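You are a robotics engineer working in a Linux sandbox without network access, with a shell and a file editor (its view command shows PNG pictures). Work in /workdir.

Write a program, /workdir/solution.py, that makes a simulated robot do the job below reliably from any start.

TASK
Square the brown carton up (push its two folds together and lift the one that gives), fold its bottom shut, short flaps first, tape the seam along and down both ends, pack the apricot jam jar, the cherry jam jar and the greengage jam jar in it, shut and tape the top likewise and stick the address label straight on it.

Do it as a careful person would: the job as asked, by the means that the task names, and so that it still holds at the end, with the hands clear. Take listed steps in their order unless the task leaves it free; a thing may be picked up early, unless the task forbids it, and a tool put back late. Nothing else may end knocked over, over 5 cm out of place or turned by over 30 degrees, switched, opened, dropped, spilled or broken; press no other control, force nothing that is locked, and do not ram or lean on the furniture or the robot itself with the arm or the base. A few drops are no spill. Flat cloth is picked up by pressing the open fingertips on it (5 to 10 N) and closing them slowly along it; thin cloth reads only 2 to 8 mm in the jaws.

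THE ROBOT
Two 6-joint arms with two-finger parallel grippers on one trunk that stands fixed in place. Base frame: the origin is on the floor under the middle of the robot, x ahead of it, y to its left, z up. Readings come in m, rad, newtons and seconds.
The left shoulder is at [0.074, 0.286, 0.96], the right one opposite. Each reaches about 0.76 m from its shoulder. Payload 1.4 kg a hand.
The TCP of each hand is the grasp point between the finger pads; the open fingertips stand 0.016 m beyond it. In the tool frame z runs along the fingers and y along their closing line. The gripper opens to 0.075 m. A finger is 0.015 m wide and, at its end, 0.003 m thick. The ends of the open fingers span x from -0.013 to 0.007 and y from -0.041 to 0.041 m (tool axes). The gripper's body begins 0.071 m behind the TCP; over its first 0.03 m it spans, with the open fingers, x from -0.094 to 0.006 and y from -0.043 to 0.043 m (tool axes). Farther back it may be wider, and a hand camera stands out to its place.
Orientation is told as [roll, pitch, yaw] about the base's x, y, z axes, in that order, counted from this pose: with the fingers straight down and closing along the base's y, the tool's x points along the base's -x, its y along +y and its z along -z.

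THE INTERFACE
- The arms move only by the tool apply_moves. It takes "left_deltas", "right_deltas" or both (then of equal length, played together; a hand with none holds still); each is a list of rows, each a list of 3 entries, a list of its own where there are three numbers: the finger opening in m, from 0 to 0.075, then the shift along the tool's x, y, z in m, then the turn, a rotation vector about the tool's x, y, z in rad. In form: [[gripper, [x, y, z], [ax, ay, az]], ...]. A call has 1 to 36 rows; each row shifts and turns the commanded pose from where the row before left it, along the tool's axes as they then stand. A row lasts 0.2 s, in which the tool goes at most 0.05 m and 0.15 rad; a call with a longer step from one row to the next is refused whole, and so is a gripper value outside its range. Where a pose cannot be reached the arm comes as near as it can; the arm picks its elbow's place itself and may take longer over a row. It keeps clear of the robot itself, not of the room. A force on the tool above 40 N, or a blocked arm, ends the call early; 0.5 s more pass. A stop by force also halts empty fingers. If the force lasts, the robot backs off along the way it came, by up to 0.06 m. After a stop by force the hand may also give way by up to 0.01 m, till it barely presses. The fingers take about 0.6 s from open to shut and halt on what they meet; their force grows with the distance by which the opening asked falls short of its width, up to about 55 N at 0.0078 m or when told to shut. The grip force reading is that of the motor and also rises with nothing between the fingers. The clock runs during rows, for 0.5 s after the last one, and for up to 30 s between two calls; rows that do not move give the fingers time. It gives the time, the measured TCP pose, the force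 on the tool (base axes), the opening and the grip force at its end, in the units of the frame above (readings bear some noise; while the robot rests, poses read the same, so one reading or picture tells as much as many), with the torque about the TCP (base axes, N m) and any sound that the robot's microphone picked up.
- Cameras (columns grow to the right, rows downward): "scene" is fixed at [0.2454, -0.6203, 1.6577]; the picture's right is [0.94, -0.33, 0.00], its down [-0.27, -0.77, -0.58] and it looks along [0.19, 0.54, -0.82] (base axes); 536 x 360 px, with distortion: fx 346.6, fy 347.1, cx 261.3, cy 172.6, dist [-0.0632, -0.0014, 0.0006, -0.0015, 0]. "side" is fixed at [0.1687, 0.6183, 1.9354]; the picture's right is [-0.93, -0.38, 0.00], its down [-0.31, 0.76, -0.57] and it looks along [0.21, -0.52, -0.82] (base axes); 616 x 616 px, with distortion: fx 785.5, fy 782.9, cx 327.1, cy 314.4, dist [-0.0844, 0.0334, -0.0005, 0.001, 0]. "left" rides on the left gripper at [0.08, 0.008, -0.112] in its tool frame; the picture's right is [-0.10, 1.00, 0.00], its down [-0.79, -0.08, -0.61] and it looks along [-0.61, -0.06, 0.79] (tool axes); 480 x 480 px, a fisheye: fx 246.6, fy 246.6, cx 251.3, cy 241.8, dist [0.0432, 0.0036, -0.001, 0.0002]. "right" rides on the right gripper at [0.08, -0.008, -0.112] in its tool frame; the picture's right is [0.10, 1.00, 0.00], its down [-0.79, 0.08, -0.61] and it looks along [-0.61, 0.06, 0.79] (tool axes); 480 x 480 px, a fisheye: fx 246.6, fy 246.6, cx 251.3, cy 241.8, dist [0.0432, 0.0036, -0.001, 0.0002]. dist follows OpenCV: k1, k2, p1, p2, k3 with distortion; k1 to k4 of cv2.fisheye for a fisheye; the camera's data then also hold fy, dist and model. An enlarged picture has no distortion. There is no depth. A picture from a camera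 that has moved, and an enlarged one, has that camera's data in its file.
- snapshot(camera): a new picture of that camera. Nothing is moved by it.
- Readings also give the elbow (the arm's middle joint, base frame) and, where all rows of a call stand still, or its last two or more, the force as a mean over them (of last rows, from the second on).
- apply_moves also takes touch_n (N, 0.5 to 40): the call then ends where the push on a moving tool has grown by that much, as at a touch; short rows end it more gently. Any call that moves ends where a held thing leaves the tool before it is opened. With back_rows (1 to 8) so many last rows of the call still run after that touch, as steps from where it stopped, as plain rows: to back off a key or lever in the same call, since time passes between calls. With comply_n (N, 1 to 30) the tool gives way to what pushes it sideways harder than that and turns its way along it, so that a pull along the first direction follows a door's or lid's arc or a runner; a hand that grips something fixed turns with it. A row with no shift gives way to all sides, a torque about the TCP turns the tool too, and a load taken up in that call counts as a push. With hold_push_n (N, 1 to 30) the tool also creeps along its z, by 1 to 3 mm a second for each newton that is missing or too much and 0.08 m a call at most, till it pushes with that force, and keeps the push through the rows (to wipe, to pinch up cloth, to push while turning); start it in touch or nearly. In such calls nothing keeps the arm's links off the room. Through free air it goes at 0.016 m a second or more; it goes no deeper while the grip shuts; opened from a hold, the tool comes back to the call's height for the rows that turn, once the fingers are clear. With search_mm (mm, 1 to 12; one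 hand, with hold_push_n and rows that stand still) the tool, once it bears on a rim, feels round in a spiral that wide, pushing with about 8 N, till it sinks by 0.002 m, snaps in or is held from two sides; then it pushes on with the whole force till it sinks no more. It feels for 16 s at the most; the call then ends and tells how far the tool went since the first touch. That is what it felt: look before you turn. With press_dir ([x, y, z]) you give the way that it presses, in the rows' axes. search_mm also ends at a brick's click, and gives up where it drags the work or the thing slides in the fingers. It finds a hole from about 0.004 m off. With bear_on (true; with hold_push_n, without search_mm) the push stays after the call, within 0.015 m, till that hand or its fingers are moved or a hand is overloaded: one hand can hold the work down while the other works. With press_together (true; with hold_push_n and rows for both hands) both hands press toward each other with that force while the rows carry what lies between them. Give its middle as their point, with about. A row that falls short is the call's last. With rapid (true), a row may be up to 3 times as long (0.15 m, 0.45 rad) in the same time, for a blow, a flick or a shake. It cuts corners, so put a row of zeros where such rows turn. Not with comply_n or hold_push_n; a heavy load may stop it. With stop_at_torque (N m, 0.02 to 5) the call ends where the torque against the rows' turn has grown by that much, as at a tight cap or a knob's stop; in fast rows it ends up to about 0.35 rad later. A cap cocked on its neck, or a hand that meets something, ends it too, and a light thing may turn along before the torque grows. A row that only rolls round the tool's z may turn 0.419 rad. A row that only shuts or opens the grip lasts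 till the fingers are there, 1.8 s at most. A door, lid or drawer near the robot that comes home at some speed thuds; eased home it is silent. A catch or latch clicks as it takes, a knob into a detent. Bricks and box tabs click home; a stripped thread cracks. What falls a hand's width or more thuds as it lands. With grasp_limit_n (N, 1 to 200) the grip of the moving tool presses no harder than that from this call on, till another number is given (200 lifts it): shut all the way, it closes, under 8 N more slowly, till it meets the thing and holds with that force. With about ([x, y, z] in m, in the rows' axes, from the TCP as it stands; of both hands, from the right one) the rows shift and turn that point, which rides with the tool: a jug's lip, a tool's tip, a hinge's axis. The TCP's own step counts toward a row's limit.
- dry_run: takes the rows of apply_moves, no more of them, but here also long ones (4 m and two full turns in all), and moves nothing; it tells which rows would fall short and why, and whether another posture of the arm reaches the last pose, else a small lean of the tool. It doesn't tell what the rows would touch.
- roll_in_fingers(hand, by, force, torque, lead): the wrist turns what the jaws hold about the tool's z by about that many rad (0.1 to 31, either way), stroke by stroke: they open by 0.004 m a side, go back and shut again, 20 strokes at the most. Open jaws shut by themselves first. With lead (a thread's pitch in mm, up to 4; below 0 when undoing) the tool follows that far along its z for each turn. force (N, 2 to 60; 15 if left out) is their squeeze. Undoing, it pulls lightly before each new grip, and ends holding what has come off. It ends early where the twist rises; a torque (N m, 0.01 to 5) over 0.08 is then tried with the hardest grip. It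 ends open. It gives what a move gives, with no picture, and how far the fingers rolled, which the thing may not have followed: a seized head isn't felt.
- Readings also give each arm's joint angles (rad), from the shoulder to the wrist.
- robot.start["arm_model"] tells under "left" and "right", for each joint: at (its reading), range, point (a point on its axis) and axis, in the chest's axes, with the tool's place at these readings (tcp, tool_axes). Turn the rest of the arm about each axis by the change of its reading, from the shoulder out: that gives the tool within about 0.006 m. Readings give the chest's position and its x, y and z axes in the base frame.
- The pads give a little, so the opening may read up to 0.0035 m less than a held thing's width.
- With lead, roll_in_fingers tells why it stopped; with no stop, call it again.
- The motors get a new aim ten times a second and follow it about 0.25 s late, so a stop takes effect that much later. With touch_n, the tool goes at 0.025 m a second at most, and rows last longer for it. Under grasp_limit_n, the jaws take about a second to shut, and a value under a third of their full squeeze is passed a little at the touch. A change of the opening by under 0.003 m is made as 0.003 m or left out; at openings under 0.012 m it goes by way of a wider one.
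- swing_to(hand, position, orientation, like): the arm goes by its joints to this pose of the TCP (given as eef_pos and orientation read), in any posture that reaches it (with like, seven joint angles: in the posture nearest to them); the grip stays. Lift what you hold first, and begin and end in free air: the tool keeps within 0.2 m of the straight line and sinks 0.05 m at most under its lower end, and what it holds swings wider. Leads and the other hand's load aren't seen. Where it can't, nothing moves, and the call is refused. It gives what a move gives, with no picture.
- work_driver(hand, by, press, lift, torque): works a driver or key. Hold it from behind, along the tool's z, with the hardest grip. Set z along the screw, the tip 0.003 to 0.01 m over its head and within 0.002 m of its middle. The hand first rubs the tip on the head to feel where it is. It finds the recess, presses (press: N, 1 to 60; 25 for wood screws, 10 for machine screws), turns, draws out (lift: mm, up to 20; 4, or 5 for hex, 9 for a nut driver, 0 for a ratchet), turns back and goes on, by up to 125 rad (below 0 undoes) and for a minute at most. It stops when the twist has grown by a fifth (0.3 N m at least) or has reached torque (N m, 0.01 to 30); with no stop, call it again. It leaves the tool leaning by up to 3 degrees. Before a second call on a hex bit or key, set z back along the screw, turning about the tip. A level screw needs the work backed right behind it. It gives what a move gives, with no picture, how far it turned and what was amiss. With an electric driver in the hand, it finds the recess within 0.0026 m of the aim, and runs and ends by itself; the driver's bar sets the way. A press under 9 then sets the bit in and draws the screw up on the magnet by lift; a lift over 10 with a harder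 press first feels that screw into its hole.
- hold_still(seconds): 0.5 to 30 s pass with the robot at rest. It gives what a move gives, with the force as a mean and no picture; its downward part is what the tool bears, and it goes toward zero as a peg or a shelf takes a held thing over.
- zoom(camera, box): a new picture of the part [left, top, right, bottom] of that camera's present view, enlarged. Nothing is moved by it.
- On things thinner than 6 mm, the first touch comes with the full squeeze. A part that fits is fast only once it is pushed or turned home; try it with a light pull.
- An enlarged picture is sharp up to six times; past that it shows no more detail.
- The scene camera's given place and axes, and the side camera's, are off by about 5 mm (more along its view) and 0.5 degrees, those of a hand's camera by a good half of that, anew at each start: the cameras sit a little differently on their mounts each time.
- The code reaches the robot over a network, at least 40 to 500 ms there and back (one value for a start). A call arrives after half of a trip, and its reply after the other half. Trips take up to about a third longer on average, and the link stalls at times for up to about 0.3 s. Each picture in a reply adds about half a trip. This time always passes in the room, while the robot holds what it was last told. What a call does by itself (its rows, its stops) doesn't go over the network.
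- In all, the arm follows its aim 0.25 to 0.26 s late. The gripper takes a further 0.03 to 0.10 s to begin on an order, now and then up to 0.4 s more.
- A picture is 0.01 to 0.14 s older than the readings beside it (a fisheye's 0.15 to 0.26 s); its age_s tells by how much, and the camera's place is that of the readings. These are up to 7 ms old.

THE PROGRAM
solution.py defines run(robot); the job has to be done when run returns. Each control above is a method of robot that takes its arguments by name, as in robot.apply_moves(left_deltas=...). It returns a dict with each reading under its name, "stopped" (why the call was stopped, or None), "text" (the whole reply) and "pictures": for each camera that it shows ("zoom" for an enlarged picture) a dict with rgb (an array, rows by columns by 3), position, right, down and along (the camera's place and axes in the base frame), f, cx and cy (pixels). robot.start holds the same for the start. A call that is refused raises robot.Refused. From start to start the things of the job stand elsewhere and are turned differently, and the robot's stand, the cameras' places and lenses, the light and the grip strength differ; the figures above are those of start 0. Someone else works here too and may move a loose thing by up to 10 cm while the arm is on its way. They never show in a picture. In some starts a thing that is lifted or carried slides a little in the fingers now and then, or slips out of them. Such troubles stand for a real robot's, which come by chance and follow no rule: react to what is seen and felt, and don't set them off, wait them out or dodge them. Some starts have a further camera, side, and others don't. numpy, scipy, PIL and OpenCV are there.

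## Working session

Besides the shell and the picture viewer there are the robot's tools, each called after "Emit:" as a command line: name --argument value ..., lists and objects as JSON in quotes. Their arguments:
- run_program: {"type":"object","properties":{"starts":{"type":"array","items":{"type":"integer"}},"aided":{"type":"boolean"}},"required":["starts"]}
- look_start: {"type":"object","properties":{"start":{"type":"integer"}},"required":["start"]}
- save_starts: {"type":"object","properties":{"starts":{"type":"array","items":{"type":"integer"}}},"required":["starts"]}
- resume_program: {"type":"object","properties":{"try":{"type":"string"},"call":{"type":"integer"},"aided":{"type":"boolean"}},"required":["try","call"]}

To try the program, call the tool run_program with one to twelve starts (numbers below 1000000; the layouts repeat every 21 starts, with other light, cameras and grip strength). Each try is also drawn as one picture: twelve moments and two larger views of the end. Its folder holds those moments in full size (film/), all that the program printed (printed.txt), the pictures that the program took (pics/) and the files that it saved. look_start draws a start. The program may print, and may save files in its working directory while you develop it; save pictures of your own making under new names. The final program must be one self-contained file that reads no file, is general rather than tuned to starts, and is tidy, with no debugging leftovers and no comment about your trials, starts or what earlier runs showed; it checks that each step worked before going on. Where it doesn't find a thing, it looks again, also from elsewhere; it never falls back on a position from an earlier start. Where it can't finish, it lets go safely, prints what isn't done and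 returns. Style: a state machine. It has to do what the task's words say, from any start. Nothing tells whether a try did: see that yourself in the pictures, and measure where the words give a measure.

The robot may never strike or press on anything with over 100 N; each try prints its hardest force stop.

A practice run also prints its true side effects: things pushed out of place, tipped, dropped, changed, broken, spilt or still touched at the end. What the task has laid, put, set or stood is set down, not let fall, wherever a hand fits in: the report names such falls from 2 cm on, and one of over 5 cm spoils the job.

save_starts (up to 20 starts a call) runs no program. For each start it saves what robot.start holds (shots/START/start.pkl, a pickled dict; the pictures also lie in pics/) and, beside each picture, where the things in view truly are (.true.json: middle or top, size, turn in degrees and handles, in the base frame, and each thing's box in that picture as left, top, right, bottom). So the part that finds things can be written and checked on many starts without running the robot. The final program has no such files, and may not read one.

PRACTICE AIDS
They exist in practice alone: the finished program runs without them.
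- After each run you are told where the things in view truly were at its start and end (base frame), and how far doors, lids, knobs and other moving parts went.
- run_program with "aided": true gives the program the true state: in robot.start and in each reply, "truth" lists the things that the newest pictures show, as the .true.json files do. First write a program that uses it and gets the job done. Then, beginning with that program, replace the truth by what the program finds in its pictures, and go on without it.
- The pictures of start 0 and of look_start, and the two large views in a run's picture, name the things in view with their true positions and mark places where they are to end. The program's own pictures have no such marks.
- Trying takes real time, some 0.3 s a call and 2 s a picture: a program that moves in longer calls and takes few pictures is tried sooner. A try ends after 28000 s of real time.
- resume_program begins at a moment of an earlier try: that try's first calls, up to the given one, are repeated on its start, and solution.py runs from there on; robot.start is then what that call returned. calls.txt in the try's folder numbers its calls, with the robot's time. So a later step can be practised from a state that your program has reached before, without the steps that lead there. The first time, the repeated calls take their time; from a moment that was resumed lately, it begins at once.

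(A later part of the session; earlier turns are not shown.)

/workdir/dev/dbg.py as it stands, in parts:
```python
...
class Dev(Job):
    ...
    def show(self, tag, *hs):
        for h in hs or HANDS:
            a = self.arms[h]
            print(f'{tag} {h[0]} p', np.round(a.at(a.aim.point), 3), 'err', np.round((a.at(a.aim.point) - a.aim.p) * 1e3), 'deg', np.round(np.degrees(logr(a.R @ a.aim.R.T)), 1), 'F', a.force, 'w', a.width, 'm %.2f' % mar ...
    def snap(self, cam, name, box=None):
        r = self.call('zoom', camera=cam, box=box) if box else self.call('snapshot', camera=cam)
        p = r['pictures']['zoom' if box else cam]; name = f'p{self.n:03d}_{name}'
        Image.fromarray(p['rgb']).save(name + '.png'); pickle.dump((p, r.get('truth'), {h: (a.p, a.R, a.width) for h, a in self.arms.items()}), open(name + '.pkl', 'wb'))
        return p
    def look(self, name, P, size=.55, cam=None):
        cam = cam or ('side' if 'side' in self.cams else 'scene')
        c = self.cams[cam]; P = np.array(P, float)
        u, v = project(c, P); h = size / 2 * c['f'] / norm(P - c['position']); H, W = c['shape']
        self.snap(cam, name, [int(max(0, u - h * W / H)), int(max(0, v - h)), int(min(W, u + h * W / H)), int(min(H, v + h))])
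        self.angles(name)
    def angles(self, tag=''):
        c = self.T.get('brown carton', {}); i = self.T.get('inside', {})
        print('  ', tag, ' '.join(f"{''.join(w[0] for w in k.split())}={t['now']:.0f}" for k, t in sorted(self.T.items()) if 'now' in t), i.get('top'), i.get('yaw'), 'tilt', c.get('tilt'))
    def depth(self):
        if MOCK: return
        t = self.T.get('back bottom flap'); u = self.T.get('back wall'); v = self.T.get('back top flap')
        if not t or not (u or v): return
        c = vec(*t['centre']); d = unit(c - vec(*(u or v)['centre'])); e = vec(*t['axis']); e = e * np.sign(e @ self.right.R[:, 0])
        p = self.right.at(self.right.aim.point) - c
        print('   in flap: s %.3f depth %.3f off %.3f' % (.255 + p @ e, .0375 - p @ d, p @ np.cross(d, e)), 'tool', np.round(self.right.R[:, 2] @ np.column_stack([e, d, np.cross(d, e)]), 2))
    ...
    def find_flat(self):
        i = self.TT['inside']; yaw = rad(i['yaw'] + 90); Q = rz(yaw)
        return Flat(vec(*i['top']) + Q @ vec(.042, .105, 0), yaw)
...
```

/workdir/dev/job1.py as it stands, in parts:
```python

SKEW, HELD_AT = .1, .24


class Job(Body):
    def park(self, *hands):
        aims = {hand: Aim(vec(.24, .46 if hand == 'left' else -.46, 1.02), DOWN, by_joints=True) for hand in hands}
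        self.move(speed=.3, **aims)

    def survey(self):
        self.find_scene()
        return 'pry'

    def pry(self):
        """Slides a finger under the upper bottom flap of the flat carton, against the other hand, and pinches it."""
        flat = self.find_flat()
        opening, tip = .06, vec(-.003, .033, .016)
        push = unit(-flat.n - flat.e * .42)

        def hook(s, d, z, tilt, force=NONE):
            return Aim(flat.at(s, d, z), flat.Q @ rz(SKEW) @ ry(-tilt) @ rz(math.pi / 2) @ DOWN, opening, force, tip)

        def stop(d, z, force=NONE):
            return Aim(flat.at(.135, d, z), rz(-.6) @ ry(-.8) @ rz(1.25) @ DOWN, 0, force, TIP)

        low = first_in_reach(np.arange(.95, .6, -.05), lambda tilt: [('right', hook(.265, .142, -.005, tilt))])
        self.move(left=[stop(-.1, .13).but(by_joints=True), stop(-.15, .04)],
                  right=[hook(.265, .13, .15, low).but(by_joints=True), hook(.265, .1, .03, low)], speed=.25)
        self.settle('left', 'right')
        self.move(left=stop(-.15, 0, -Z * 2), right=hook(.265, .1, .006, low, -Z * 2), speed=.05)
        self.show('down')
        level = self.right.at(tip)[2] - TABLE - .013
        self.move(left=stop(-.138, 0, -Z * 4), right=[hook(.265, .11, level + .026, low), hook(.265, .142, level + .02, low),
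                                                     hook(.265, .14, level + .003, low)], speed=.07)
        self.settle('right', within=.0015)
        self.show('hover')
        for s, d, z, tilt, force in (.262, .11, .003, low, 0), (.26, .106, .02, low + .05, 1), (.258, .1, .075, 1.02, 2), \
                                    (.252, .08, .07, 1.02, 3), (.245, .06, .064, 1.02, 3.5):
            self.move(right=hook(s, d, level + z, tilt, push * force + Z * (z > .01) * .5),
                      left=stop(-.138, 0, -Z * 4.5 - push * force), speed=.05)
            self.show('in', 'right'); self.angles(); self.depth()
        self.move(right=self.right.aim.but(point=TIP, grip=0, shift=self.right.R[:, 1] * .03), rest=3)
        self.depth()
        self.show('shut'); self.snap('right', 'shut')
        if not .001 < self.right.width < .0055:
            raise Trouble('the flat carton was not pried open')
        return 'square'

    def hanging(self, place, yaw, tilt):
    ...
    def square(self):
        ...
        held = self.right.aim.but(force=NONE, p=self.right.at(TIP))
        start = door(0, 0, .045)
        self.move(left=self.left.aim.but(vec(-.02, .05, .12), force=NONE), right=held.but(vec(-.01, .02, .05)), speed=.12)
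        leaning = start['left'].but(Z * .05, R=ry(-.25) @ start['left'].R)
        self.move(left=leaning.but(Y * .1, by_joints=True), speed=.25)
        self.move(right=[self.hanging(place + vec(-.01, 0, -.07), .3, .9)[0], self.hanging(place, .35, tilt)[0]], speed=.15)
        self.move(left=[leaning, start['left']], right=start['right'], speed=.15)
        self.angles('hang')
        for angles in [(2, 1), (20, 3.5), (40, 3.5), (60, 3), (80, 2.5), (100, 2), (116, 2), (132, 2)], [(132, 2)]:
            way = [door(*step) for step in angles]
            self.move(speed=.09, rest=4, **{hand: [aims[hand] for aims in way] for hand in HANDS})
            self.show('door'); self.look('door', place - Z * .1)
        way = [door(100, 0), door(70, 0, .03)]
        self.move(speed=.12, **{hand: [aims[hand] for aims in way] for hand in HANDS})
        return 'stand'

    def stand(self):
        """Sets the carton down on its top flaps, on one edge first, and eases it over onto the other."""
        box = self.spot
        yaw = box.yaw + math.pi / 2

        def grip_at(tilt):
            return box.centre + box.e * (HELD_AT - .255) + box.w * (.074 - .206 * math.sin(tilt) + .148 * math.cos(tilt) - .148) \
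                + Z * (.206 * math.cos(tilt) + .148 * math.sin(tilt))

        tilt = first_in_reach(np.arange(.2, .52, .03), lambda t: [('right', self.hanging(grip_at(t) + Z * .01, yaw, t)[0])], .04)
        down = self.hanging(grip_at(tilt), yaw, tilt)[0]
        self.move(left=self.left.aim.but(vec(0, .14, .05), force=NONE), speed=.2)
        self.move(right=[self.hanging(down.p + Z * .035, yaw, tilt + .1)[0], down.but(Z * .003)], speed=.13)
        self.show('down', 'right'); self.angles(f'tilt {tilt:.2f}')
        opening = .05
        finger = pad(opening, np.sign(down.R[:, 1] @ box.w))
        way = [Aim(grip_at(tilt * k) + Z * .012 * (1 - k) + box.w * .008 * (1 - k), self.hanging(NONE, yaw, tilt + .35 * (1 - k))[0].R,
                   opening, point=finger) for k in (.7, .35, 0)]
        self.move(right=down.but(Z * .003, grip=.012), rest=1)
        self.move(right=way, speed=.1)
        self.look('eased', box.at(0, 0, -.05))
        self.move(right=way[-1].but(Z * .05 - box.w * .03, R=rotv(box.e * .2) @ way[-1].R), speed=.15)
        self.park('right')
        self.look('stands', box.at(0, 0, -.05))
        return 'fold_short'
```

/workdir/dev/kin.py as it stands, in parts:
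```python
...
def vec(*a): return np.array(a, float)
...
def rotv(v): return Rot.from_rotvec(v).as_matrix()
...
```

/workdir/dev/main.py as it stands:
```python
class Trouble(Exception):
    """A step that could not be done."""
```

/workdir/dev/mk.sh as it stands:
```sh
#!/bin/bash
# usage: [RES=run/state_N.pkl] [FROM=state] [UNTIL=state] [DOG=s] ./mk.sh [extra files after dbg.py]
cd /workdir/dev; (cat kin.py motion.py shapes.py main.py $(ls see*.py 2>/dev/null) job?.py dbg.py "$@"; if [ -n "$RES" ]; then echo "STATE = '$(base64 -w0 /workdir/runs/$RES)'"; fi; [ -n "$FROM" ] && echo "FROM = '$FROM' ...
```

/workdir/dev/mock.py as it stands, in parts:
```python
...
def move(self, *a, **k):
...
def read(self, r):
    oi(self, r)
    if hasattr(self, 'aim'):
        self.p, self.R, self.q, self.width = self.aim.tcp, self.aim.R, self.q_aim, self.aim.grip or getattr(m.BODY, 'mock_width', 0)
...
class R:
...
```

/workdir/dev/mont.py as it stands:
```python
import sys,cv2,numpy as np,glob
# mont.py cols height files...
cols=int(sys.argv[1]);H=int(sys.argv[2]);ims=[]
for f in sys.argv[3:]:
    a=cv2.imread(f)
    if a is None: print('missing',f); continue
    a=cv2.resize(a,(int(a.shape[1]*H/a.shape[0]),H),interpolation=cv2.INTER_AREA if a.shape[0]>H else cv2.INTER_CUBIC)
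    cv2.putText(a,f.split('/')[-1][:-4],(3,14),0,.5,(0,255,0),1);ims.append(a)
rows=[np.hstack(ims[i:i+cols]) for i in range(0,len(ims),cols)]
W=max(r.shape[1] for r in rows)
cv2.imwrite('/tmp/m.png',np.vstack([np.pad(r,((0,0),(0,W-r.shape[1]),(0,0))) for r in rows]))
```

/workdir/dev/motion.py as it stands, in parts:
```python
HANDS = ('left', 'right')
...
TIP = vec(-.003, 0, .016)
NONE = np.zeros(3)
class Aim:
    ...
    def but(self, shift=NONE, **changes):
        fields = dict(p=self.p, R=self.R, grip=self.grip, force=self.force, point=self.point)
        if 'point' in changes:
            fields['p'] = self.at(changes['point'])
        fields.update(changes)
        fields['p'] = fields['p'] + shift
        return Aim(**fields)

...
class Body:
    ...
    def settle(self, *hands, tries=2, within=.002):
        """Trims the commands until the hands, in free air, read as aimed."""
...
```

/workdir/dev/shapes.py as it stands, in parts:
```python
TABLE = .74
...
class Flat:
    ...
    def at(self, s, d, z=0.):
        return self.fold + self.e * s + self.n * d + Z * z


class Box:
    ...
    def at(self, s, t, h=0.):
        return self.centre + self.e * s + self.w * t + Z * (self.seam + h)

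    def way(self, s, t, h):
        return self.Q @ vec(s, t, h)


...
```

Emit:
run_program --starts '[0,2,8]' --aided true

```text
start 0: the program ran to its end; ended at 23 s after 14 calls; force stops 1, the hardest at 40 N; side effects: none; picture: runs/066_start0/film.png
truly, at the start (base frame, m): brown carton middle [0.526, 0.044, 0.742], turned -85.0 degrees; apricot jam jar middle [0.411, -0.336, 0.782], turned -78.0 degrees; brown carton inside top [0.484, 0.04, 0.819], turned -85.0 degrees; cherry jam jar middle [0.433, -0.443, 0.782], turned -78.0 degrees; greengage jam jar middle [0.505, -0.372, 0.782], turned -78.0 degrees; address label middle [0.41, 0.26, 0.815], turned -100.0 degrees; brown carton left bottom flap middle [0.441, 0.066, 0.749], turned to 0.0 degrees (shut 90.0, open 0.0); brown carton front bottom flap middle [0.44, 0.036, 0.742], turned to 0.0 degrees (shut 90.0, open 0.0); label feeder middle [0.436, 0.255, 0.777], turned -100.0 degrees; jam board middle [0.461, -0.381, 0.746], turned -78.0 degrees; brown carton back bottom flap middle [0.454, -0.113, 0.751], turned to 0.0 degrees (shut 90.0, open 0.0); brown carton left wall middle [0.523, 0.074, 0.749], turned to 2.0 degrees (shut 90.0, open 0.0); brown carton right bottom flap middle [0.46, -0.143, 0.744], turned to -0.0 degrees (shut 90.0, open 0.0); brown carton back wall middle [0.54, -0.106, 0.751], turned to 178.0 degrees (shut 90.0, open 0.0); brown carton left top flap middle [0.605, 0.081, 0.749], turned to 0.0 degrees (shut 90.0, open 0.0); brown carton front top flap middle [0.612, 0.052, 0.742], turned to 0.0 degrees (shut 90.0, open 0.0)
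truly, at the end (base frame, m): brown carton middle [0.527, 0.044, 0.742], turned -84.0 degrees; apricot jam jar middle [0.411, -0.336, 0.782], turned -78.0 degrees; brown carton inside top [0.485, 0.04, 0.819], turned -84.0 degrees; cherry jam jar middle [0.433, -0.443, 0.782], turned -78.0 degrees; greengage jam jar middle [0.505, -0.372, 0.782], turned -78.0 degrees; address label middle [0.41, 0.26, 0.815], turned -100.0 degrees; brown carton front top flap middle [0.613, 0.052, 0.742], turned to 0.0 degrees (shut 90.0, open 0.0); brown carton left top flap middle [0.606, 0.082, 0.748], turned to 0.4 degrees (shut 90.0, open 0.0); brown carton back bottom flap middle [0.456, -0.114, 0.751], turned to 0.3 degrees (shut 90.0, open 0.0); brown carton back wall middle [0.542, -0.105, 0.751], turned to 178.0 degrees (shut 90.0, open 0.0); brown carton back top flap middle [0.628, -0.097, 0.751], turned to 0.4 degrees (shut 90.0, open 0.0); brown carton left wall middle [0.524, 0.074, 0.749], turned to 2.0 degrees (shut 90.0, open 0.0); brown carton front bottom flap middle [0.441, 0.035, 0.742], turned to 0.0 degrees (shut 90.0, open 0.0); brown carton left bottom flap middle [0.442, 0.066, 0.749], turned to 0.0 degrees (shut 90.0, open 0.0); carton leaflet middle [0.86, -0.043, 0.873], turned -88.0 degrees; jam board middle [0.461, -0.381, 0.746], turned -78.0 degrees
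truly, parts that move: brown carton left bottom flap turns from 90 (shut) to 0 (open) degrees: 0 at the start, 0 to 0 on the way, 0 at the end; brown carton front bottom flap turns from 90 (shut) to 0 (open) degrees: 0 at the start, 0 to 0 on the way, 0 at the end; brown carton back bottom flap turns from 90 (shut) to 0 (open) degrees: 0 at the start, 0 to 0.5 on the way, 0.3 at the end; brown carton left wall turns from 90 (shut) to 0 (open) degrees: 2 at the start, 2 to 2 on the way, 2 at the end; brown carton right bottom flap turns from 90 (shut) to 0 (open) degrees: -0 at the start, -0.1 to -0 on the way, -0 at the end; brown carton back wall turns from 90 (shut) to 0 (open) degrees: 178 at the start, 178 to 178 on the way, 178 at the end; brown carton left top flap turns from 90 (shut) to 0 (open) degrees: 0 at the start, 0 to 0.5 on the way, 0.4 at the end; brown carton front top flap turns from 90 (shut) to 0 (open) degrees: 0 at the start, -0.1 to 0 on the way, 0 at the end
spot [ 0.451 -0.02   0.74 ]
== mark pry call 0 t=0
down l p [0.671 0.03  0.741] err [-7.  3.  1.] deg [-0.3  2.  -0.8] F [-4.7  2.1  4. ] w 0.0 m 0.17
down r p [ 0.438 -0.129  0.743] err [-2. -4. -3.] deg [-1.   0.8 -0.4] F [-1.  -0.8  2.2] w 0.06 m 0.62
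hover l p [0.672 0.029 0.742] err [6. 3. 2.] deg [-0.6 -1.3  0.6] F [3.1 0.1 4.2] w 0.0 m 0.26
hover r p [ 0.4   -0.128  0.733] err [-0. -0. -0.] deg [-0.2  0.  -0.1] F [-1.4 -1.2  0.4] w 0.06 m 0.50
[8] stopped in row 4 (right hand): the force on the tool passed its limit at 40 N (the readings are from after the stop); the commanded pose is now the measured one []
in r p [ 0.414 -0.128  0.769] err [0. 0. 0.] deg [0. 0. 0.] F [1.8 0.2 0.7] w 0.06 m 0.53
    bbf=0 btf=0 bw=178 fbf=0 ftf=-0 lbf=0 ltf=0 lw=2 rbf=-0 [0.484, 0.039, 0.819] -85.0 tilt 0
   in flap: s 0.265 depth -0.003 off 0.020 tool [-0.08 -0.8  -0.6 ]
in r p [ 0.435 -0.116  0.755] err [1. 4. 5.] deg [ 0.5 -0.9 -0. ] F [-0.4 -0.2 -1.1] w 0.06 m 0.58
    bbf=0 btf=0 bw=178 fbf=0 ftf=0 lbf=0 ltf=0 lw=2 rbf=-0 [0.485, 0.04, 0.819] -84.0 tilt 0
   in flap: s 0.255 depth 0.017 off 0.004 tool [-0.08 -0.85 -0.53]
in r p [ 0.446 -0.111  0.817] err [ 6.  7. 12.] deg [ 1.5 -2.2  0.1] F [ 0.  -0.1 -1.8] w 0.06 m 0.58
    bbf=0 btf=0 bw=178 fbf=0 ftf=0 lbf=0 ltf=0 lw=2 rbf=-0 [0.485, 0.04, 0.819] -84.0 tilt 0
   in flap: s 0.251 depth 0.028 off 0.066 tool [-0.09 -0.87 -0.49]
in r p [ 0.468 -0.099  0.816] err [ 9. 11. 16.] deg [ 2.2 -2.8  0.6] F [-2.2 -0.7  0.7] w 0.06 m 0.67
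    bbf=0 btf=0 bw=178 fbf=0 ftf=0 lbf=0 ltf=0 lw=2 rbf=-0 [0.485, 0.04, 0.819] -84.0 tilt 0
   in flap: s 0.241 depth 0.051 off 0.065 tool [-0.1  -0.87 -0.48]
in r p [ 0.489 -0.086  0.813] err [11. 15. 20.] deg [ 2.9 -3.7  0.7] F [-1.5 -1.1  0.6] w 0.06 m 0.75
    bbf=0 btf=0 bw=178 fbf=0 ftf=0 lbf=0 ltf=0 lw=2 rbf=-0 [0.485, 0.04, 0.819] -84.0 tilt 0
   in flap: s 0.230 depth 0.073 off 0.063 tool [-0.11 -0.88 -0.46]
   in flap: s 0.236 depth 0.070 off 0.058 tool [-0.1  -0.87 -0.48]
shut l p [0.668 0.026 0.741] err [2. 0. 1.] deg [-0.2 -0.8  0.3] F [3.2 2.2 4.5] w 0.0 m 0.26
shut r p [ 0.486 -0.092  0.809] err [ 5.  8. 13.] deg [ 2.  -2.8  0.9] F [0.1 0.6 2. ] w 0.0 m 0.71
TROUBLE the flat carton was not pried open
wall 36 s

start 2: the program ran to its end; ended at 23 s after 13 calls; force stops 1, the hardest at 40 N; side effects: none; picture: runs/066_start2/film.png
truly, at the start (base frame, m): brown carton middle [0.51, 0.142, 0.742], turned -65.0 degrees; apricot jam jar middle [0.446, -0.224, 0.782], turned -88.0 degrees; brown carton inside top [0.471, 0.124, 0.818], turned -65.0 degrees; cherry jam jar middle [0.45, -0.333, 0.782], turned -88.0 degrees; greengage jam jar middle [0.533, -0.276, 0.782], turned -88.0 degrees; address label middle [0.426, 0.375, 0.815], turned -92.0 degrees; brown carton left bottom flap middle [0.422, 0.134, 0.748], turned to 0.0 degrees (shut 90.0, open 0.0); brown carton front bottom flap middle [0.431, 0.105, 0.742], turned to 0.0 degrees (shut 90.0, open 0.0); brown carton left wall middle [0.497, 0.169, 0.748], turned to 2.0 degrees (shut 90.0, open 0.0); brown carton back bottom flap middle [0.494, -0.031, 0.751], turned to 0.0 degrees (shut 90.0, open 0.0); label feeder middle [0.452, 0.374, 0.777], turned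 -92.0 degrees; brown carton right bottom flap middle [0.51, -0.056, 0.744], turned to -0.0 degrees (shut 90.0, open 0.0); brown carton left top flap middle [0.572, 0.204, 0.748], turned to 0.0 degrees (shut 90.0, open 0.0); brown carton back wall middle [0.573, 0.006, 0.751], turned to 178.0 degrees (shut 90.0, open 0.0); brown carton front top flap middle [0.588, 0.178, 0.742], turned to 0.0 degrees (shut 90.0, open 0.0); jam board middle [0.488, -0.277, 0.746], turned -88.0 degrees
truly, at the end (base frame, m): brown carton middle [0.512, 0.143, 0.742], turned -64.0 degrees; apricot jam jar middle [0.446, -0.224, 0.782], turned -88.0 degrees; brown carton inside top [0.474, 0.125, 0.818], turned -64.0 degrees; cherry jam jar middle [0.45, -0.333, 0.782], turned -88.0 degrees; greengage jam jar middle [0.533, -0.276, 0.782], turned -88.0 degrees; address label middle [0.426, 0.375, 0.815], turned -92.0 degrees; brown carton front top flap middle [0.589, 0.182, 0.742], turned to 0.0 degrees (shut 90.0, open 0.0); brown carton left top flap middle [0.572, 0.207, 0.748], turned to 0.0 degrees (shut 90.0, open 0.0); brown carton back bottom flap middle [0.5, -0.029, 0.751], turned to 0.5 degrees (shut 90.0, open 0.0); brown carton back wall middle [0.578, 0.009, 0.751], turned to 178.0 degrees (shut 90.0, open 0.0); brown carton back top flap middle [0.655, 0.047, 0.751], turned to 0.0 degrees (shut 90.0, open 0.0); brown carton left wall middle [0.498, 0.17, 0.748], turned to 2.0 degrees (shut 90.0, open 0.0); brown carton front bottom flap middle [0.434, 0.105, 0.742], turned to 0.0 degrees (shut 90.0, open 0.0); brown carton left bottom flap middle [0.424, 0.134, 0.748], turned to 0.0 degrees (shut 90.0, open 0.0); label feeder middle [0.452, 0.374, 0.777], turned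 -92.0 degrees; jam board middle [0.488, -0.277, 0.746], turned -88.0 degrees
truly, parts that move: brown carton left bottom flap turns from 90 (shut) to 0 (open) degrees: 0 at the start, 0 to 0 on the way, 0 at the end; brown carton front bottom flap turns from 90 (shut) to 0 (open) degrees: 0 at the start, 0 to 0 on the way, 0 at the end; brown carton left wall turns from 90 (shut) to 0 (open) degrees: 2 at the start, 2 to 2 on the way, 2 at the end; brown carton back bottom flap turns from 90 (shut) to 0 (open) degrees: 0 at the start, 0 to 0.5 on the way, 0.5 at the end; brown carton right bottom flap turns from 90 (shut) to 0 (open) degrees: -0 at the start, -0.1 to -0 on the way, -0.1 at the end; brown carton left top flap turns from 90 (shut) to 0 (open) degrees: 0 at the start, 0 to 0 on the way, 0 at the end; brown carton back wall turns from 90 (shut) to 0 (open) degrees: 178 at the start, 178 to 178 on the way, 178 at the end; brown carton front top flap turns from 90 (shut) to 0 (open) degrees: 0 at the start, 0 to 0 on the way, 0 at the end
spot [0.477 0.06  0.74 ]
== mark pry call 0 t=0
down l p [0.65  0.177 0.741] err [-8. -1.  1.] deg [-1.1  2.1 -1. ] F [-6.4  2.1  5.7] w 0.0 m 0.52
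down r p [ 0.484 -0.053  0.741] err [-2. -7. -5.] deg [-0.6  0.8 -1.3] F [-2.6 -1.7  3. ] w 0.0598 m 0.55
hover l p [0.65  0.175 0.742] err [4. 2. 2.] deg [-0.5 -0.9  0.3] F [0.9 2.9 5.5] w 0.0 m 0.61
hover r p [ 0.45  -0.061  0.731] err [0. 1. 0.] deg [ 0.  -0.   0.5] F [ 1.8  1.1 -0.9] w 0.06 m 0.57
[7] stopped in row 4 (right hand): the force on the tool passed its limit at 40 N (the readings are from after the stop); the commanded pose is now the measured one []
in r p [ 0.463 -0.055  0.768] err [0. 0. 0.] deg [0. 0. 0.] F [-0.5  0.3 -1. ] w 0.06 m 0.56
    bbf=0 btf=0 bw=178 fbf=0 ftf=0 lbf=0 ltf=0 lw=2 rbf=-0 [0.472, 0.124, 0.818] -65.0 tilt 0
   in flap: s 0.264 depth -0.002 off 0.017 tool [-0.09 -0.81 -0.58]
in r p [ 0.481 -0.043  0.75 ] err [2. 1. 2.] deg [ 0.5 -0.6  0. ] F [-1.6 -0.2  0.7] w 0.06 m 0.56
    bbf=0 btf=0 bw=178 fbf=0 ftf=0 lbf=0 ltf=0 lw=2 rbf=-0 [0.474, 0.125, 0.818] -64.0 tilt 0
   in flap: s 0.259 depth 0.014 off -0.001 tool [-0.07 -0.85 -0.53]
in r p [ 0.488 -0.035  0.811] err [5. 4. 8.] deg [ 1.5 -1.9  0.4] F [ 0.6 -0.1 -1.5] w 0.06 m 0.56
    bbf=0 btf=0 bw=178 fbf=0 ftf=0 lbf=0 ltf=0 lw=2 rbf=-0 [0.474, 0.125, 0.818] -64.0 tilt 0
   in flap: s 0.255 depth 0.024 off 0.060 tool [-0.08 -0.87 -0.49]
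in r p [ 0.51  -0.016  0.816] err [11. 10. 18.] deg [ 2.7 -3.3  0.4] F [-1.4 -1.6  0. ] w 0.06 m 0.56
    bbf=0 btf=0 bw=178 fbf=0 ftf=0 lbf=0 ltf=0 lw=2 rbf=-0 [0.474, 0.125, 0.818] -64.0 tilt 0
   in flap: s 0.247 depth 0.052 off 0.065 tool [-0.08 -0.88 -0.46]
in r p [0.527 0.002 0.816] err [13. 12. 24.] deg [ 3.4 -4.1  0.8] F [-1.2 -1.7  0.3] w 0.06 m 0.56
    bbf=0 btf=0 bw=178 fbf=0 ftf=0 lbf=0 ltf=0 lw=2 rbf=-0 [0.474, 0.125, 0.818] -64.0 tilt 0
   in flap: s 0.239 depth 0.075 off 0.065 tool [-0.09 -0.89 -0.44]
   in flap: s 0.239 depth 0.073 off 0.060 tool [-0.09 -0.88 -0.46]
shut l p [0.649 0.173 0.742] err [2. 0. 2.] deg [-0.2 -0.6  0.2] F [4.1 3.1 4.5] w 0.0 m 0.61
shut r p [0.525 0.001 0.811] err [ 7.  9. 18.] deg [ 2.7 -3.1  1.1] F [1.  0.  0.9] w 0.0 m 0.57
TROUBLE the flat carton was not pried open
wall 38 s

start 8: the program ran to its end; ended at 73 s after 32 calls; force stops 0; side effects: none; picture: runs/066_start8/film.png
truly, at the start (base frame, m): brown carton middle [0.455, 0.186, 0.742], turned -99.0 degrees; apricot jam jar middle [0.41, -0.33, 0.782], turned 95.0 degrees; brown carton inside top [0.414, 0.193, 0.818], turned -99.0 degrees; cherry jam jar middle [0.4, -0.221, 0.782], turned 95.0 degrees; greengage jam jar middle [0.32, -0.283, 0.782], turned 95.0 degrees; address label middle [0.402, 0.434, 0.815], turned -117.0 degrees; brown carton right bottom flap middle [0.347, 0.021, 0.744], turned to -0.0 degrees (shut 90.0, open 0.0); jam board middle [0.365, -0.279, 0.746], turned 95.0 degrees; brown carton back bottom flap middle [0.348, 0.051, 0.751], turned to 0.0 degrees (shut 90.0, open 0.0); brown carton back wall middle [0.433, 0.038, 0.751], turned to 178.0 degrees (shut 90.0, open 0.0); brown carton front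 bottom flap middle [0.37, 0.199, 0.742], turned to 0.0 degrees (shut 90.0, open 0.0); brown carton left bottom flap middle [0.378, 0.228, 0.748], turned to 0.0 degrees (shut 90.0, open 0.0); brown carton left wall middle [0.46, 0.216, 0.748], turned to 2.0 degrees (shut 90.0, open 0.0); brown carton back top flap middle [0.518, 0.025, 0.751], turned to 0.0 degrees (shut 90.0, open 0.0); brown carton left top flap middle [0.541, 0.204, 0.748], turned to 0.0 degrees (shut 90.0, open 0.0); brown carton front top flap middle [0.541, 0.173, 0.742], turned to 0.0 degrees (shut 90.0, open 0.0)
truly, at the end (base frame, m): brown carton middle [0.386, -0.2, 0.845], turned -43.0 degrees; apricot jam jar middle [0.41, -0.33, 0.782], turned 95.0 degrees; brown carton inside top [0.415, -0.168, 0.921], turned -43.0 degrees; cherry jam jar middle [0.4, -0.221, 0.782], turned 95.0 degrees; greengage jam jar middle [0.32, -0.283, 0.782], turned 95.0 degrees; address label middle [0.402, 0.434, 0.815], turned -117.0 degrees; label feeder middle [0.425, 0.423, 0.777], turned -117.0 degrees; brown carton front bottom flap middle [0.354, -0.234, 0.917], turned to -1.4 degrees (shut 90.0, open 0.0); brown carton right bottom flap middle [0.489, -0.27, 0.954], turned to -1.4 degrees (shut 90.0, open 0.0); jam board middle [0.365, -0.279, 0.746], turned 95.0 degrees; brown carton left bottom flap middle [0.333, -0.124, 0.955], turned to 0.8 degrees (shut 90.0, open 0.0); brown carton back bottom flap middle [0.464, -0.163, 0.997], turned to 1.4 degrees (shut 90.0, open 0.0); brown carton right wall middle [0.519, -0.237, 0.885], turned to 77.5 degrees (shut 90.0, open 0.0); brown carton left wall middle [0.363, -0.091, 0.885], turned to 77.5 degrees (shut 90.0, open 0.0); brown carton front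 top flap middle [0.418, -0.165, 0.772], turned to 1.6 degrees (shut 90.0, open 0.0); brown carton back wall middle [0.496, -0.128, 0.925], turned to 102.5 degrees (shut 90.0, open 0.0)
truly, parts that move: brown carton right bottom flap turns from 90 (shut) to 0 (open) degrees: -0 at the start, -2 to -0 on the way, -1.4 at the end; brown carton back bottom flap turns from 90 (shut) to 0 (open) degrees: 0 at the start, -9.1 to 1.7 on the way, 1.4 at the end; brown carton back wall turns from 90 (shut) to 0 (open) degrees: 178 at the start, 47.9 to 178 on the way, 102.5 at the end; brown carton front bottom flap turns from 90 (shut) to 0 (open) degrees: 0 at the start, -1.6 to 0 on the way, -1.4 at the end; brown carton left bottom flap turns from 90 (shut) to 0 (open) degrees: 0 at the start, 0 to 0.8 on the way, 0.8 at the end; brown carton left wall turns from 90 (shut) to 0 (open) degrees: 2 at the start, 2 to 132.1 on the way, 77.5 at the end; brown carton back top flap turns from 90 (shut) to 0 (open) degrees: 0 at the start, -1.2 to 0 on the way, -0.8 at the end; brown carton left top flap turns from 90 (shut) to 0 (open) degrees: 0 at the start, -2 to 0.5 on the way, -1.2 at the end
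2 -1. ] w 0.0602 m 0.37
    bbf=0 btf=0 bw=178 fbf=0 ftf=-0 lbf=0 ltf=0 lw=2 rbf=-0 [0.408, 0.189, 0.819] -97.0 tilt 0
   in flap: s 0.257 depth 0.005 off -0.007 tool [-0.03 -0.68 -0.73]
in r p [0.336 0.049 0.808] err [ 4. -2. -5.] deg [-0.  -0.2 -0.6] F [-0.6  1.7 -1.1] w 0.06 m 0.45
    bbf=-2 btf=0 bw=178 fbf=0 ftf=0 lbf=0 ltf=0 lw=2 rbf=-1 [0.429, 0.181, 0.858] -93.0 tilt 15
   in flap: s 0.242 depth 0.013 off -0.003 tool [ 0.01 -0.96 -0.27]
in r p [0.358 0.057 0.813] err [5. 3. 4.] deg [ 1.1 -1.  -0.9] F [-2.6 -2.  -0.1] w 0.06 m 0.49
    bbf=-4 btf=-0 bw=178 fbf=0 ftf=1 lbf=0 ltf=-1 lw=2 rbf=-1 [0.433, 0.181, 0.865] -94.0 tilt 18
   in flap: s 0.233 depth 0.034 off -0.006 tool [-0.   -0.98 -0.18]
in r p [0.376 0.06  0.806] err [2. 2. 4.] deg [ 0.7 -0.9 -0.3] F [-3.  -2.3  1. ] w 0.06 m 0.56
    bbf=-6 btf=-0 bw=178 fbf=-1 ftf=1 lbf=0 ltf=-1 lw=2 rbf=-2 [0.433, 0.181, 0.865] -94.0 tilt 18
   in flap: s 0.229 depth 0.053 off -0.007 tool [-0.   -0.98 -0.18]
   in flap: s 0.228 depth 0.055 off 0.001 tool [ 0.02 -0.99 -0.11]
shut l p [0.582 0.135 0.74 ] err [-5. -0. -0.] deg [-0.4  0.4 -0.2] F [ 4.6 -0.2  3.1] w 0.0 m 1.06
shut r p [0.384 0.059 0.816] err [ 7.  1. 12.] deg [-0.5 -1.9 -0.2] F [-0.5  0.5  2.3] w 0.0026 m 0.34
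== mark square call 14 t=24.1
   hang bbf=-0 btf=-1 bw=174 fbf=-2 ftf=1 lbf=0 ltf=-1 lw=6 rbf=-2 [0.422, 0.238, 1.029] -67.0 tilt 59
door l p [0.372 0.101 0.922] err [-4.  1. -2.] deg [ 0.3  0.2 -0.4] F [-1.9  1.3 -0.3] w 0.0 m 0.17
door r p [0.371 0.1   0.92 ] err [-5.  0. -4.] deg [ 0.1  1.6 -0.2] F [ 2.  -0.4  0. ] w 0.0026 m 0.14
   door bbf=-1 btf=-1 bw=48 fbf=-2 ftf=1 lbf=1 ltf=-1 lw=132 rbf=-2 rw=132 [0.448, -0.017, 0.957] -67.0 tilt 58
door l p [0.372 0.1   0.922] err [-4.  1. -2.] deg [ 0.3  0.2 -0.3] F [-1.2  2.5 -0.4] w 0.0 m 0.17
door r p [0.371 0.1   0.92 ] err [-5.  0. -4.] deg [ 0.1  1.7 -0.2] F [ 0.4 -0.6  1.1] w 0.0026 m 0.14
   door bbf=-1 btf=-1 bw=48 fbf=-2 ftf=1 lbf=1 ltf=-1 lw=132 rbf=-2 rw=132 [0.448, -0.017, 0.957] -67.0 tilt 58
== mark stand call 24 t=55.6
down r p [0.439 0.069 0.983] err [ 2. -0. -2.] deg [-0.3 -0.4 -0.4] F [-2.  -2.2 -1.7] w 0.0026 m 0.09
   tilt 0.32 bbf=-0 btf=-1 bw=94 fbf=-1 lbf=1 ltf=-1 lw=86 rbf=-1 rtf=1 rw=86 [0.419, 0.009, 0.931] -28.0 tilt 70
   eased bbf=2 btf=-1 bw=99 fbf=-1 lbf=1 ltf=-1 lw=81 rbf=-1 rtf=1 rw=81 [0.424, 0.057, 0.909] -27.0 tilt 88
   stands bbf=1 bw=102 fbf=-1 ftf=2 lbf=1 lw=78 rbf=-1 [0.415, -0.168, 0.921] -43.0 tilt 58
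== mark fold_short call 32 t=72.5
wall 165 s
```

```bash
cd /workdir; head -14 runs/066_start8/printed.txt | cut -c1-200; python3 dev/mont.py 3 400 runs/066_start8/p0*.png; ls runs/066_start8
```

```text
spot [0.45 0.06 0.74]
== mark pry call 0 t=0
down l p [0.594 0.134 0.74 ] err [-5.  1. -0.] deg [ 0.3  0.7 -0.2] F [-2.1  0.3  2.2] w 0.0 m 0.97
down r p [0.331 0.043 0.752] err [-0. -1.  6.] deg [ 0.1 -0.2 -0.4] F [-2.6 -0.2  5. ] w 0.06 m 0.41
hover l p [0.588 0.136 0.739] err [ 0.  1. -1.] deg [ 0.2 -0.9 -0.1] F [3.  0.3 1.3] w 0.0 m 1.06
hover r p [0.293 0.051 0.742] err [1. 1. 1.] deg [ 0.3 -0.1 -0.2] F [-1.4  0.8  5.7] w 0.0598 m 0.16
in r p [0.312 0.051 0.742] err [-11.   3.   0.] deg [-0.5  1.1  1.2] F [-6.3 -3.6  4.4] w 0.06 m 0.33
    bbf=0 btf=0 bw=178 fbf=0 ftf=-0 lbf=0 ltf=0 lw=2 rbf=-0 [0.409, 0.192, 0.819] -98.0 tilt 0
   in flap: s 0.257 depth 0.004 off -0.009 tool [-0.06 -0.67 -0.74]
in r p [0.314 0.046 0.745] err [-12.  -4. -13.] deg [-1.7  2.7  1.2] F [-2.3  1.2 -1. ] w 0.0602 m 0.37
    bbf=0 btf=0 bw=178 fbf=0 ftf=-0 lbf=0 ltf=0 lw=2 rbf=-0 [0.408, 0.189, 0.819] -97.0 tilt 0
   in flap: s 0.257 depth 0.005 off -0.007 tool [-0.03 -0.68 -0.73]
in r p [0.336 0.049 0.808] err [ 4. -2. -5.] deg [-0.  -0.2 -0.6] F [-0.6  1.7 -1.1] w 0.06 m 0.45
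    bbf=-2 btf=0 bw=178 fbf=0 ftf=0 lbf=0 ltf=0 lw=2 rbf=-1 [0.429, 0.181, 0.858] -93.0 tilt 15
calls.txt
film
film.png
p014_shut.pkl
p014_shut.png
p021_door.pkl
p021_door.png
p023_door.pkl
p023_door.png
p029_eased.pkl
p029_eased.png
p032_stands.pkl
p032_stands.png
pics
printed.txt
solution.py
state_0.pkl
state_14.pkl
state_24.pkl
state_32.pkl
```

View /tmp/m.png

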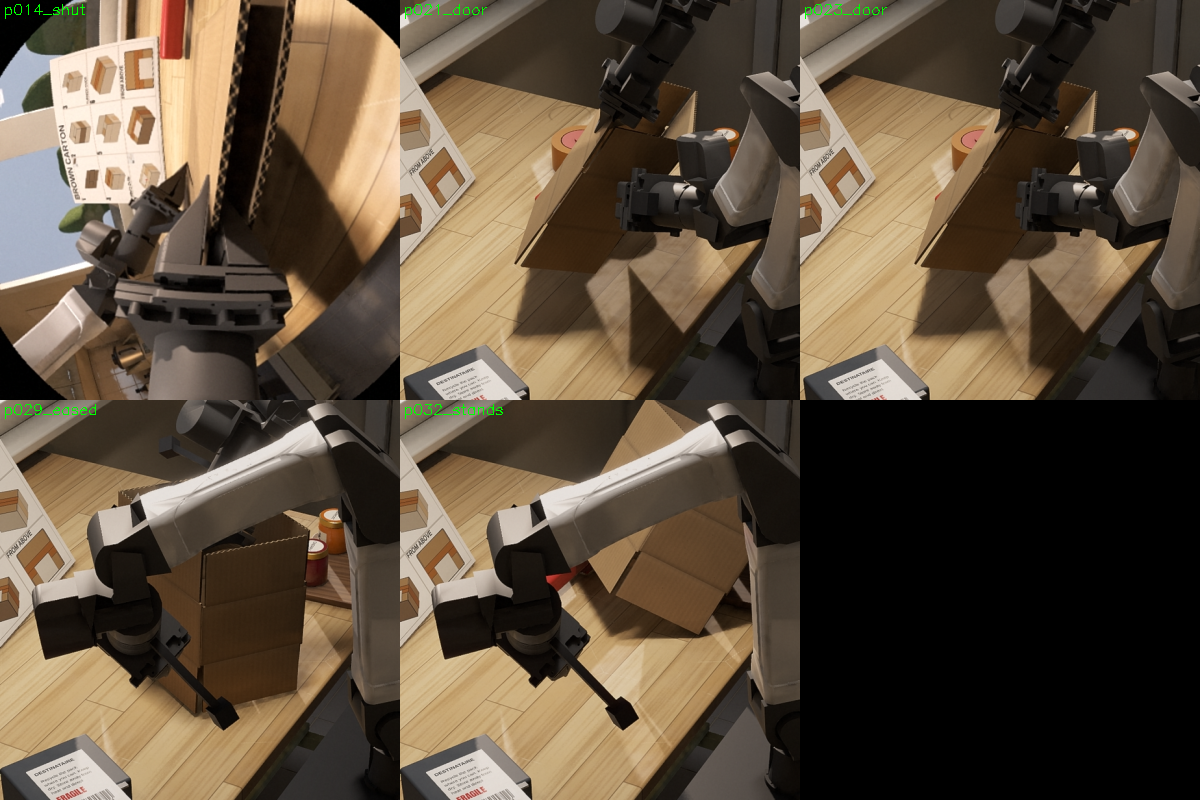

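```bash
cd /workdir/dev; python3 - <<'E'
s=open('job1.py').read()
a=s.index("        level = self.right.at(tip)"); b=s.index("        return 'square'")
s=s[:a]+'''        level = self.right.at(tip)[2] - .005 + (0, -.005, .004, -.009, .007, 0)[attempt] - TABLE
        self.move(left=stop(-.138, 0, -Z * 4), right=[hook(.265, .11, level + .022, low), hook(.265, .142, level + .016, low),
                                                     hook(.265, .14, level, low)], speed=.07)
        self.settle('right', within=.0015)
        self.show('hover')
        for s, d, z, tilt, force in (.264, .11, 0, low, 0), (.262, .107, .014, low + .05, 1), (.26, .1, .07, 1.02, 2), \\
                                    (.25, .073, .063, 1.02, 3.2):
            stopped = self.move(right=hook(s, d, level + z, tilt, push * force + Z * (z > .01) * .5),
                                left=stop(-.138, 0, -Z * 4.5 - push * force), speed=.05)
            self.show('in', 'right'); self.angles(); self.depth()
            if stopped:
                break
        else:
            self.move(right=self.right.aim.but(point=TIP, grip=0, shift=self.right.R[:, 1] * .03), rest=3)
            self.depth(); self.show('shut'); self.snap('right', 'shut')
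            if .001 < self.right.width < .0055:
                return 'square'
        self.move(left=stop(-.15, .06), right=[hook(.26, .09, .025, low), hook(.26, .14, .025, low), hook(.26, .14, .12, low)], speed=.08)
        self.park(*HANDS)
        return 'pry'
'''+s[b+len("        return 'square'\n"):]
s=s.replace("        flat = self.find_flat()\n","        attempt = self.attempt('open the flat carton', 6)\n        flat = self.find_flat()\n")
s=s.replace("SKEW, HELD_AT = .1, .24","SKEW, HELD_AT = .1, .235")
s=s.replace('''class Job(Body):
''','''class Job(Body):
    def __init__(self, robot):
        super().__init__(robot)
        self.attempts = {}

    def attempt(self, what, most):
        """Counts the attempts at a step, from 0, and gives up after the last."""
        count = self.attempts[what] = self.attempts.get(what, -1) + 1
        if count >= most:
            raise Trouble('could not ' + what)
        return count

''')
s=s.replace("opening = .05\n","opening = .035\n")
s=s.replace("self.move(right=way[-1].but(Z * .05 - box.w * .03, R=rotv(box.e * .2) @ way[-1].R), speed=.15)",
"self.move(right=[way[-1].but(Z * .055 + box.w * .005, R=rotv(box.e * .12) @ way[-1].R), way[-1].but(Z * .095 - box.w * .06, R=rotv(box.e * .12) @ way[-1].R)], speed=.12)")
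s=s.replace('''        self.move(left=self.left.aim.but(vec(0, .14, .05), force=NONE), speed=.2)
''','''        self.move(left=self.left.aim.but(vec(0, .12, .05), force=NONE), speed=.2)
        self.park('left')
''')
s=s.replace("for angles in [(2, 1), (20, 3.5), (40, 3.5), (60, 3), (80, 2.5), (100, 2), (116, 2), (132, 2)], [(132, 2)]:","for angles in [(2, 1), (20, 3.5), (40, 3.5), (60, 3), (80, 2.5), (100, 2), (116, 2), (134, 2)],:")
s=s.replace("self.move(speed=.09, rest=4, **","self.move(speed=.1, rest=12, **")
s=s.replace("self.show('door'); self.look('door', place - Z * .1)","self.angles('door')")
s=s.replace("self.look('eased', box.at(0, 0, -.05))","self.angles('eased')")
open('job1.py','w').write(s)
E
./mk.sh; timeout 300 python3 mock.py 0 2 7 8 10 11 14
```

```text
ok
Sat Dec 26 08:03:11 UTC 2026
--- start 0
spot [ 0.451 -0.02   0.74 ]
wall 1 s
sim time 64
--- start 2
spot [0.477 0.06  0.74 ]
wall 1 s
sim time 65
--- start 7
spot [0.45  0.011 0.74 ]
wall 1 s
sim time 64
--- start 8
spot [0.45 0.06 0.74]
wall 1 s
sim time 63
--- start 10
spot [0.491 0.06  0.74 ]
wall 1 s
sim time 64
--- start 11
spot [ 0.45   -0.0065  0.74  ]
wall 1 s
sim time 64
--- start 14
spot [ 0.45 -0.02  0.74]
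wall 1 s
sim time 64
```

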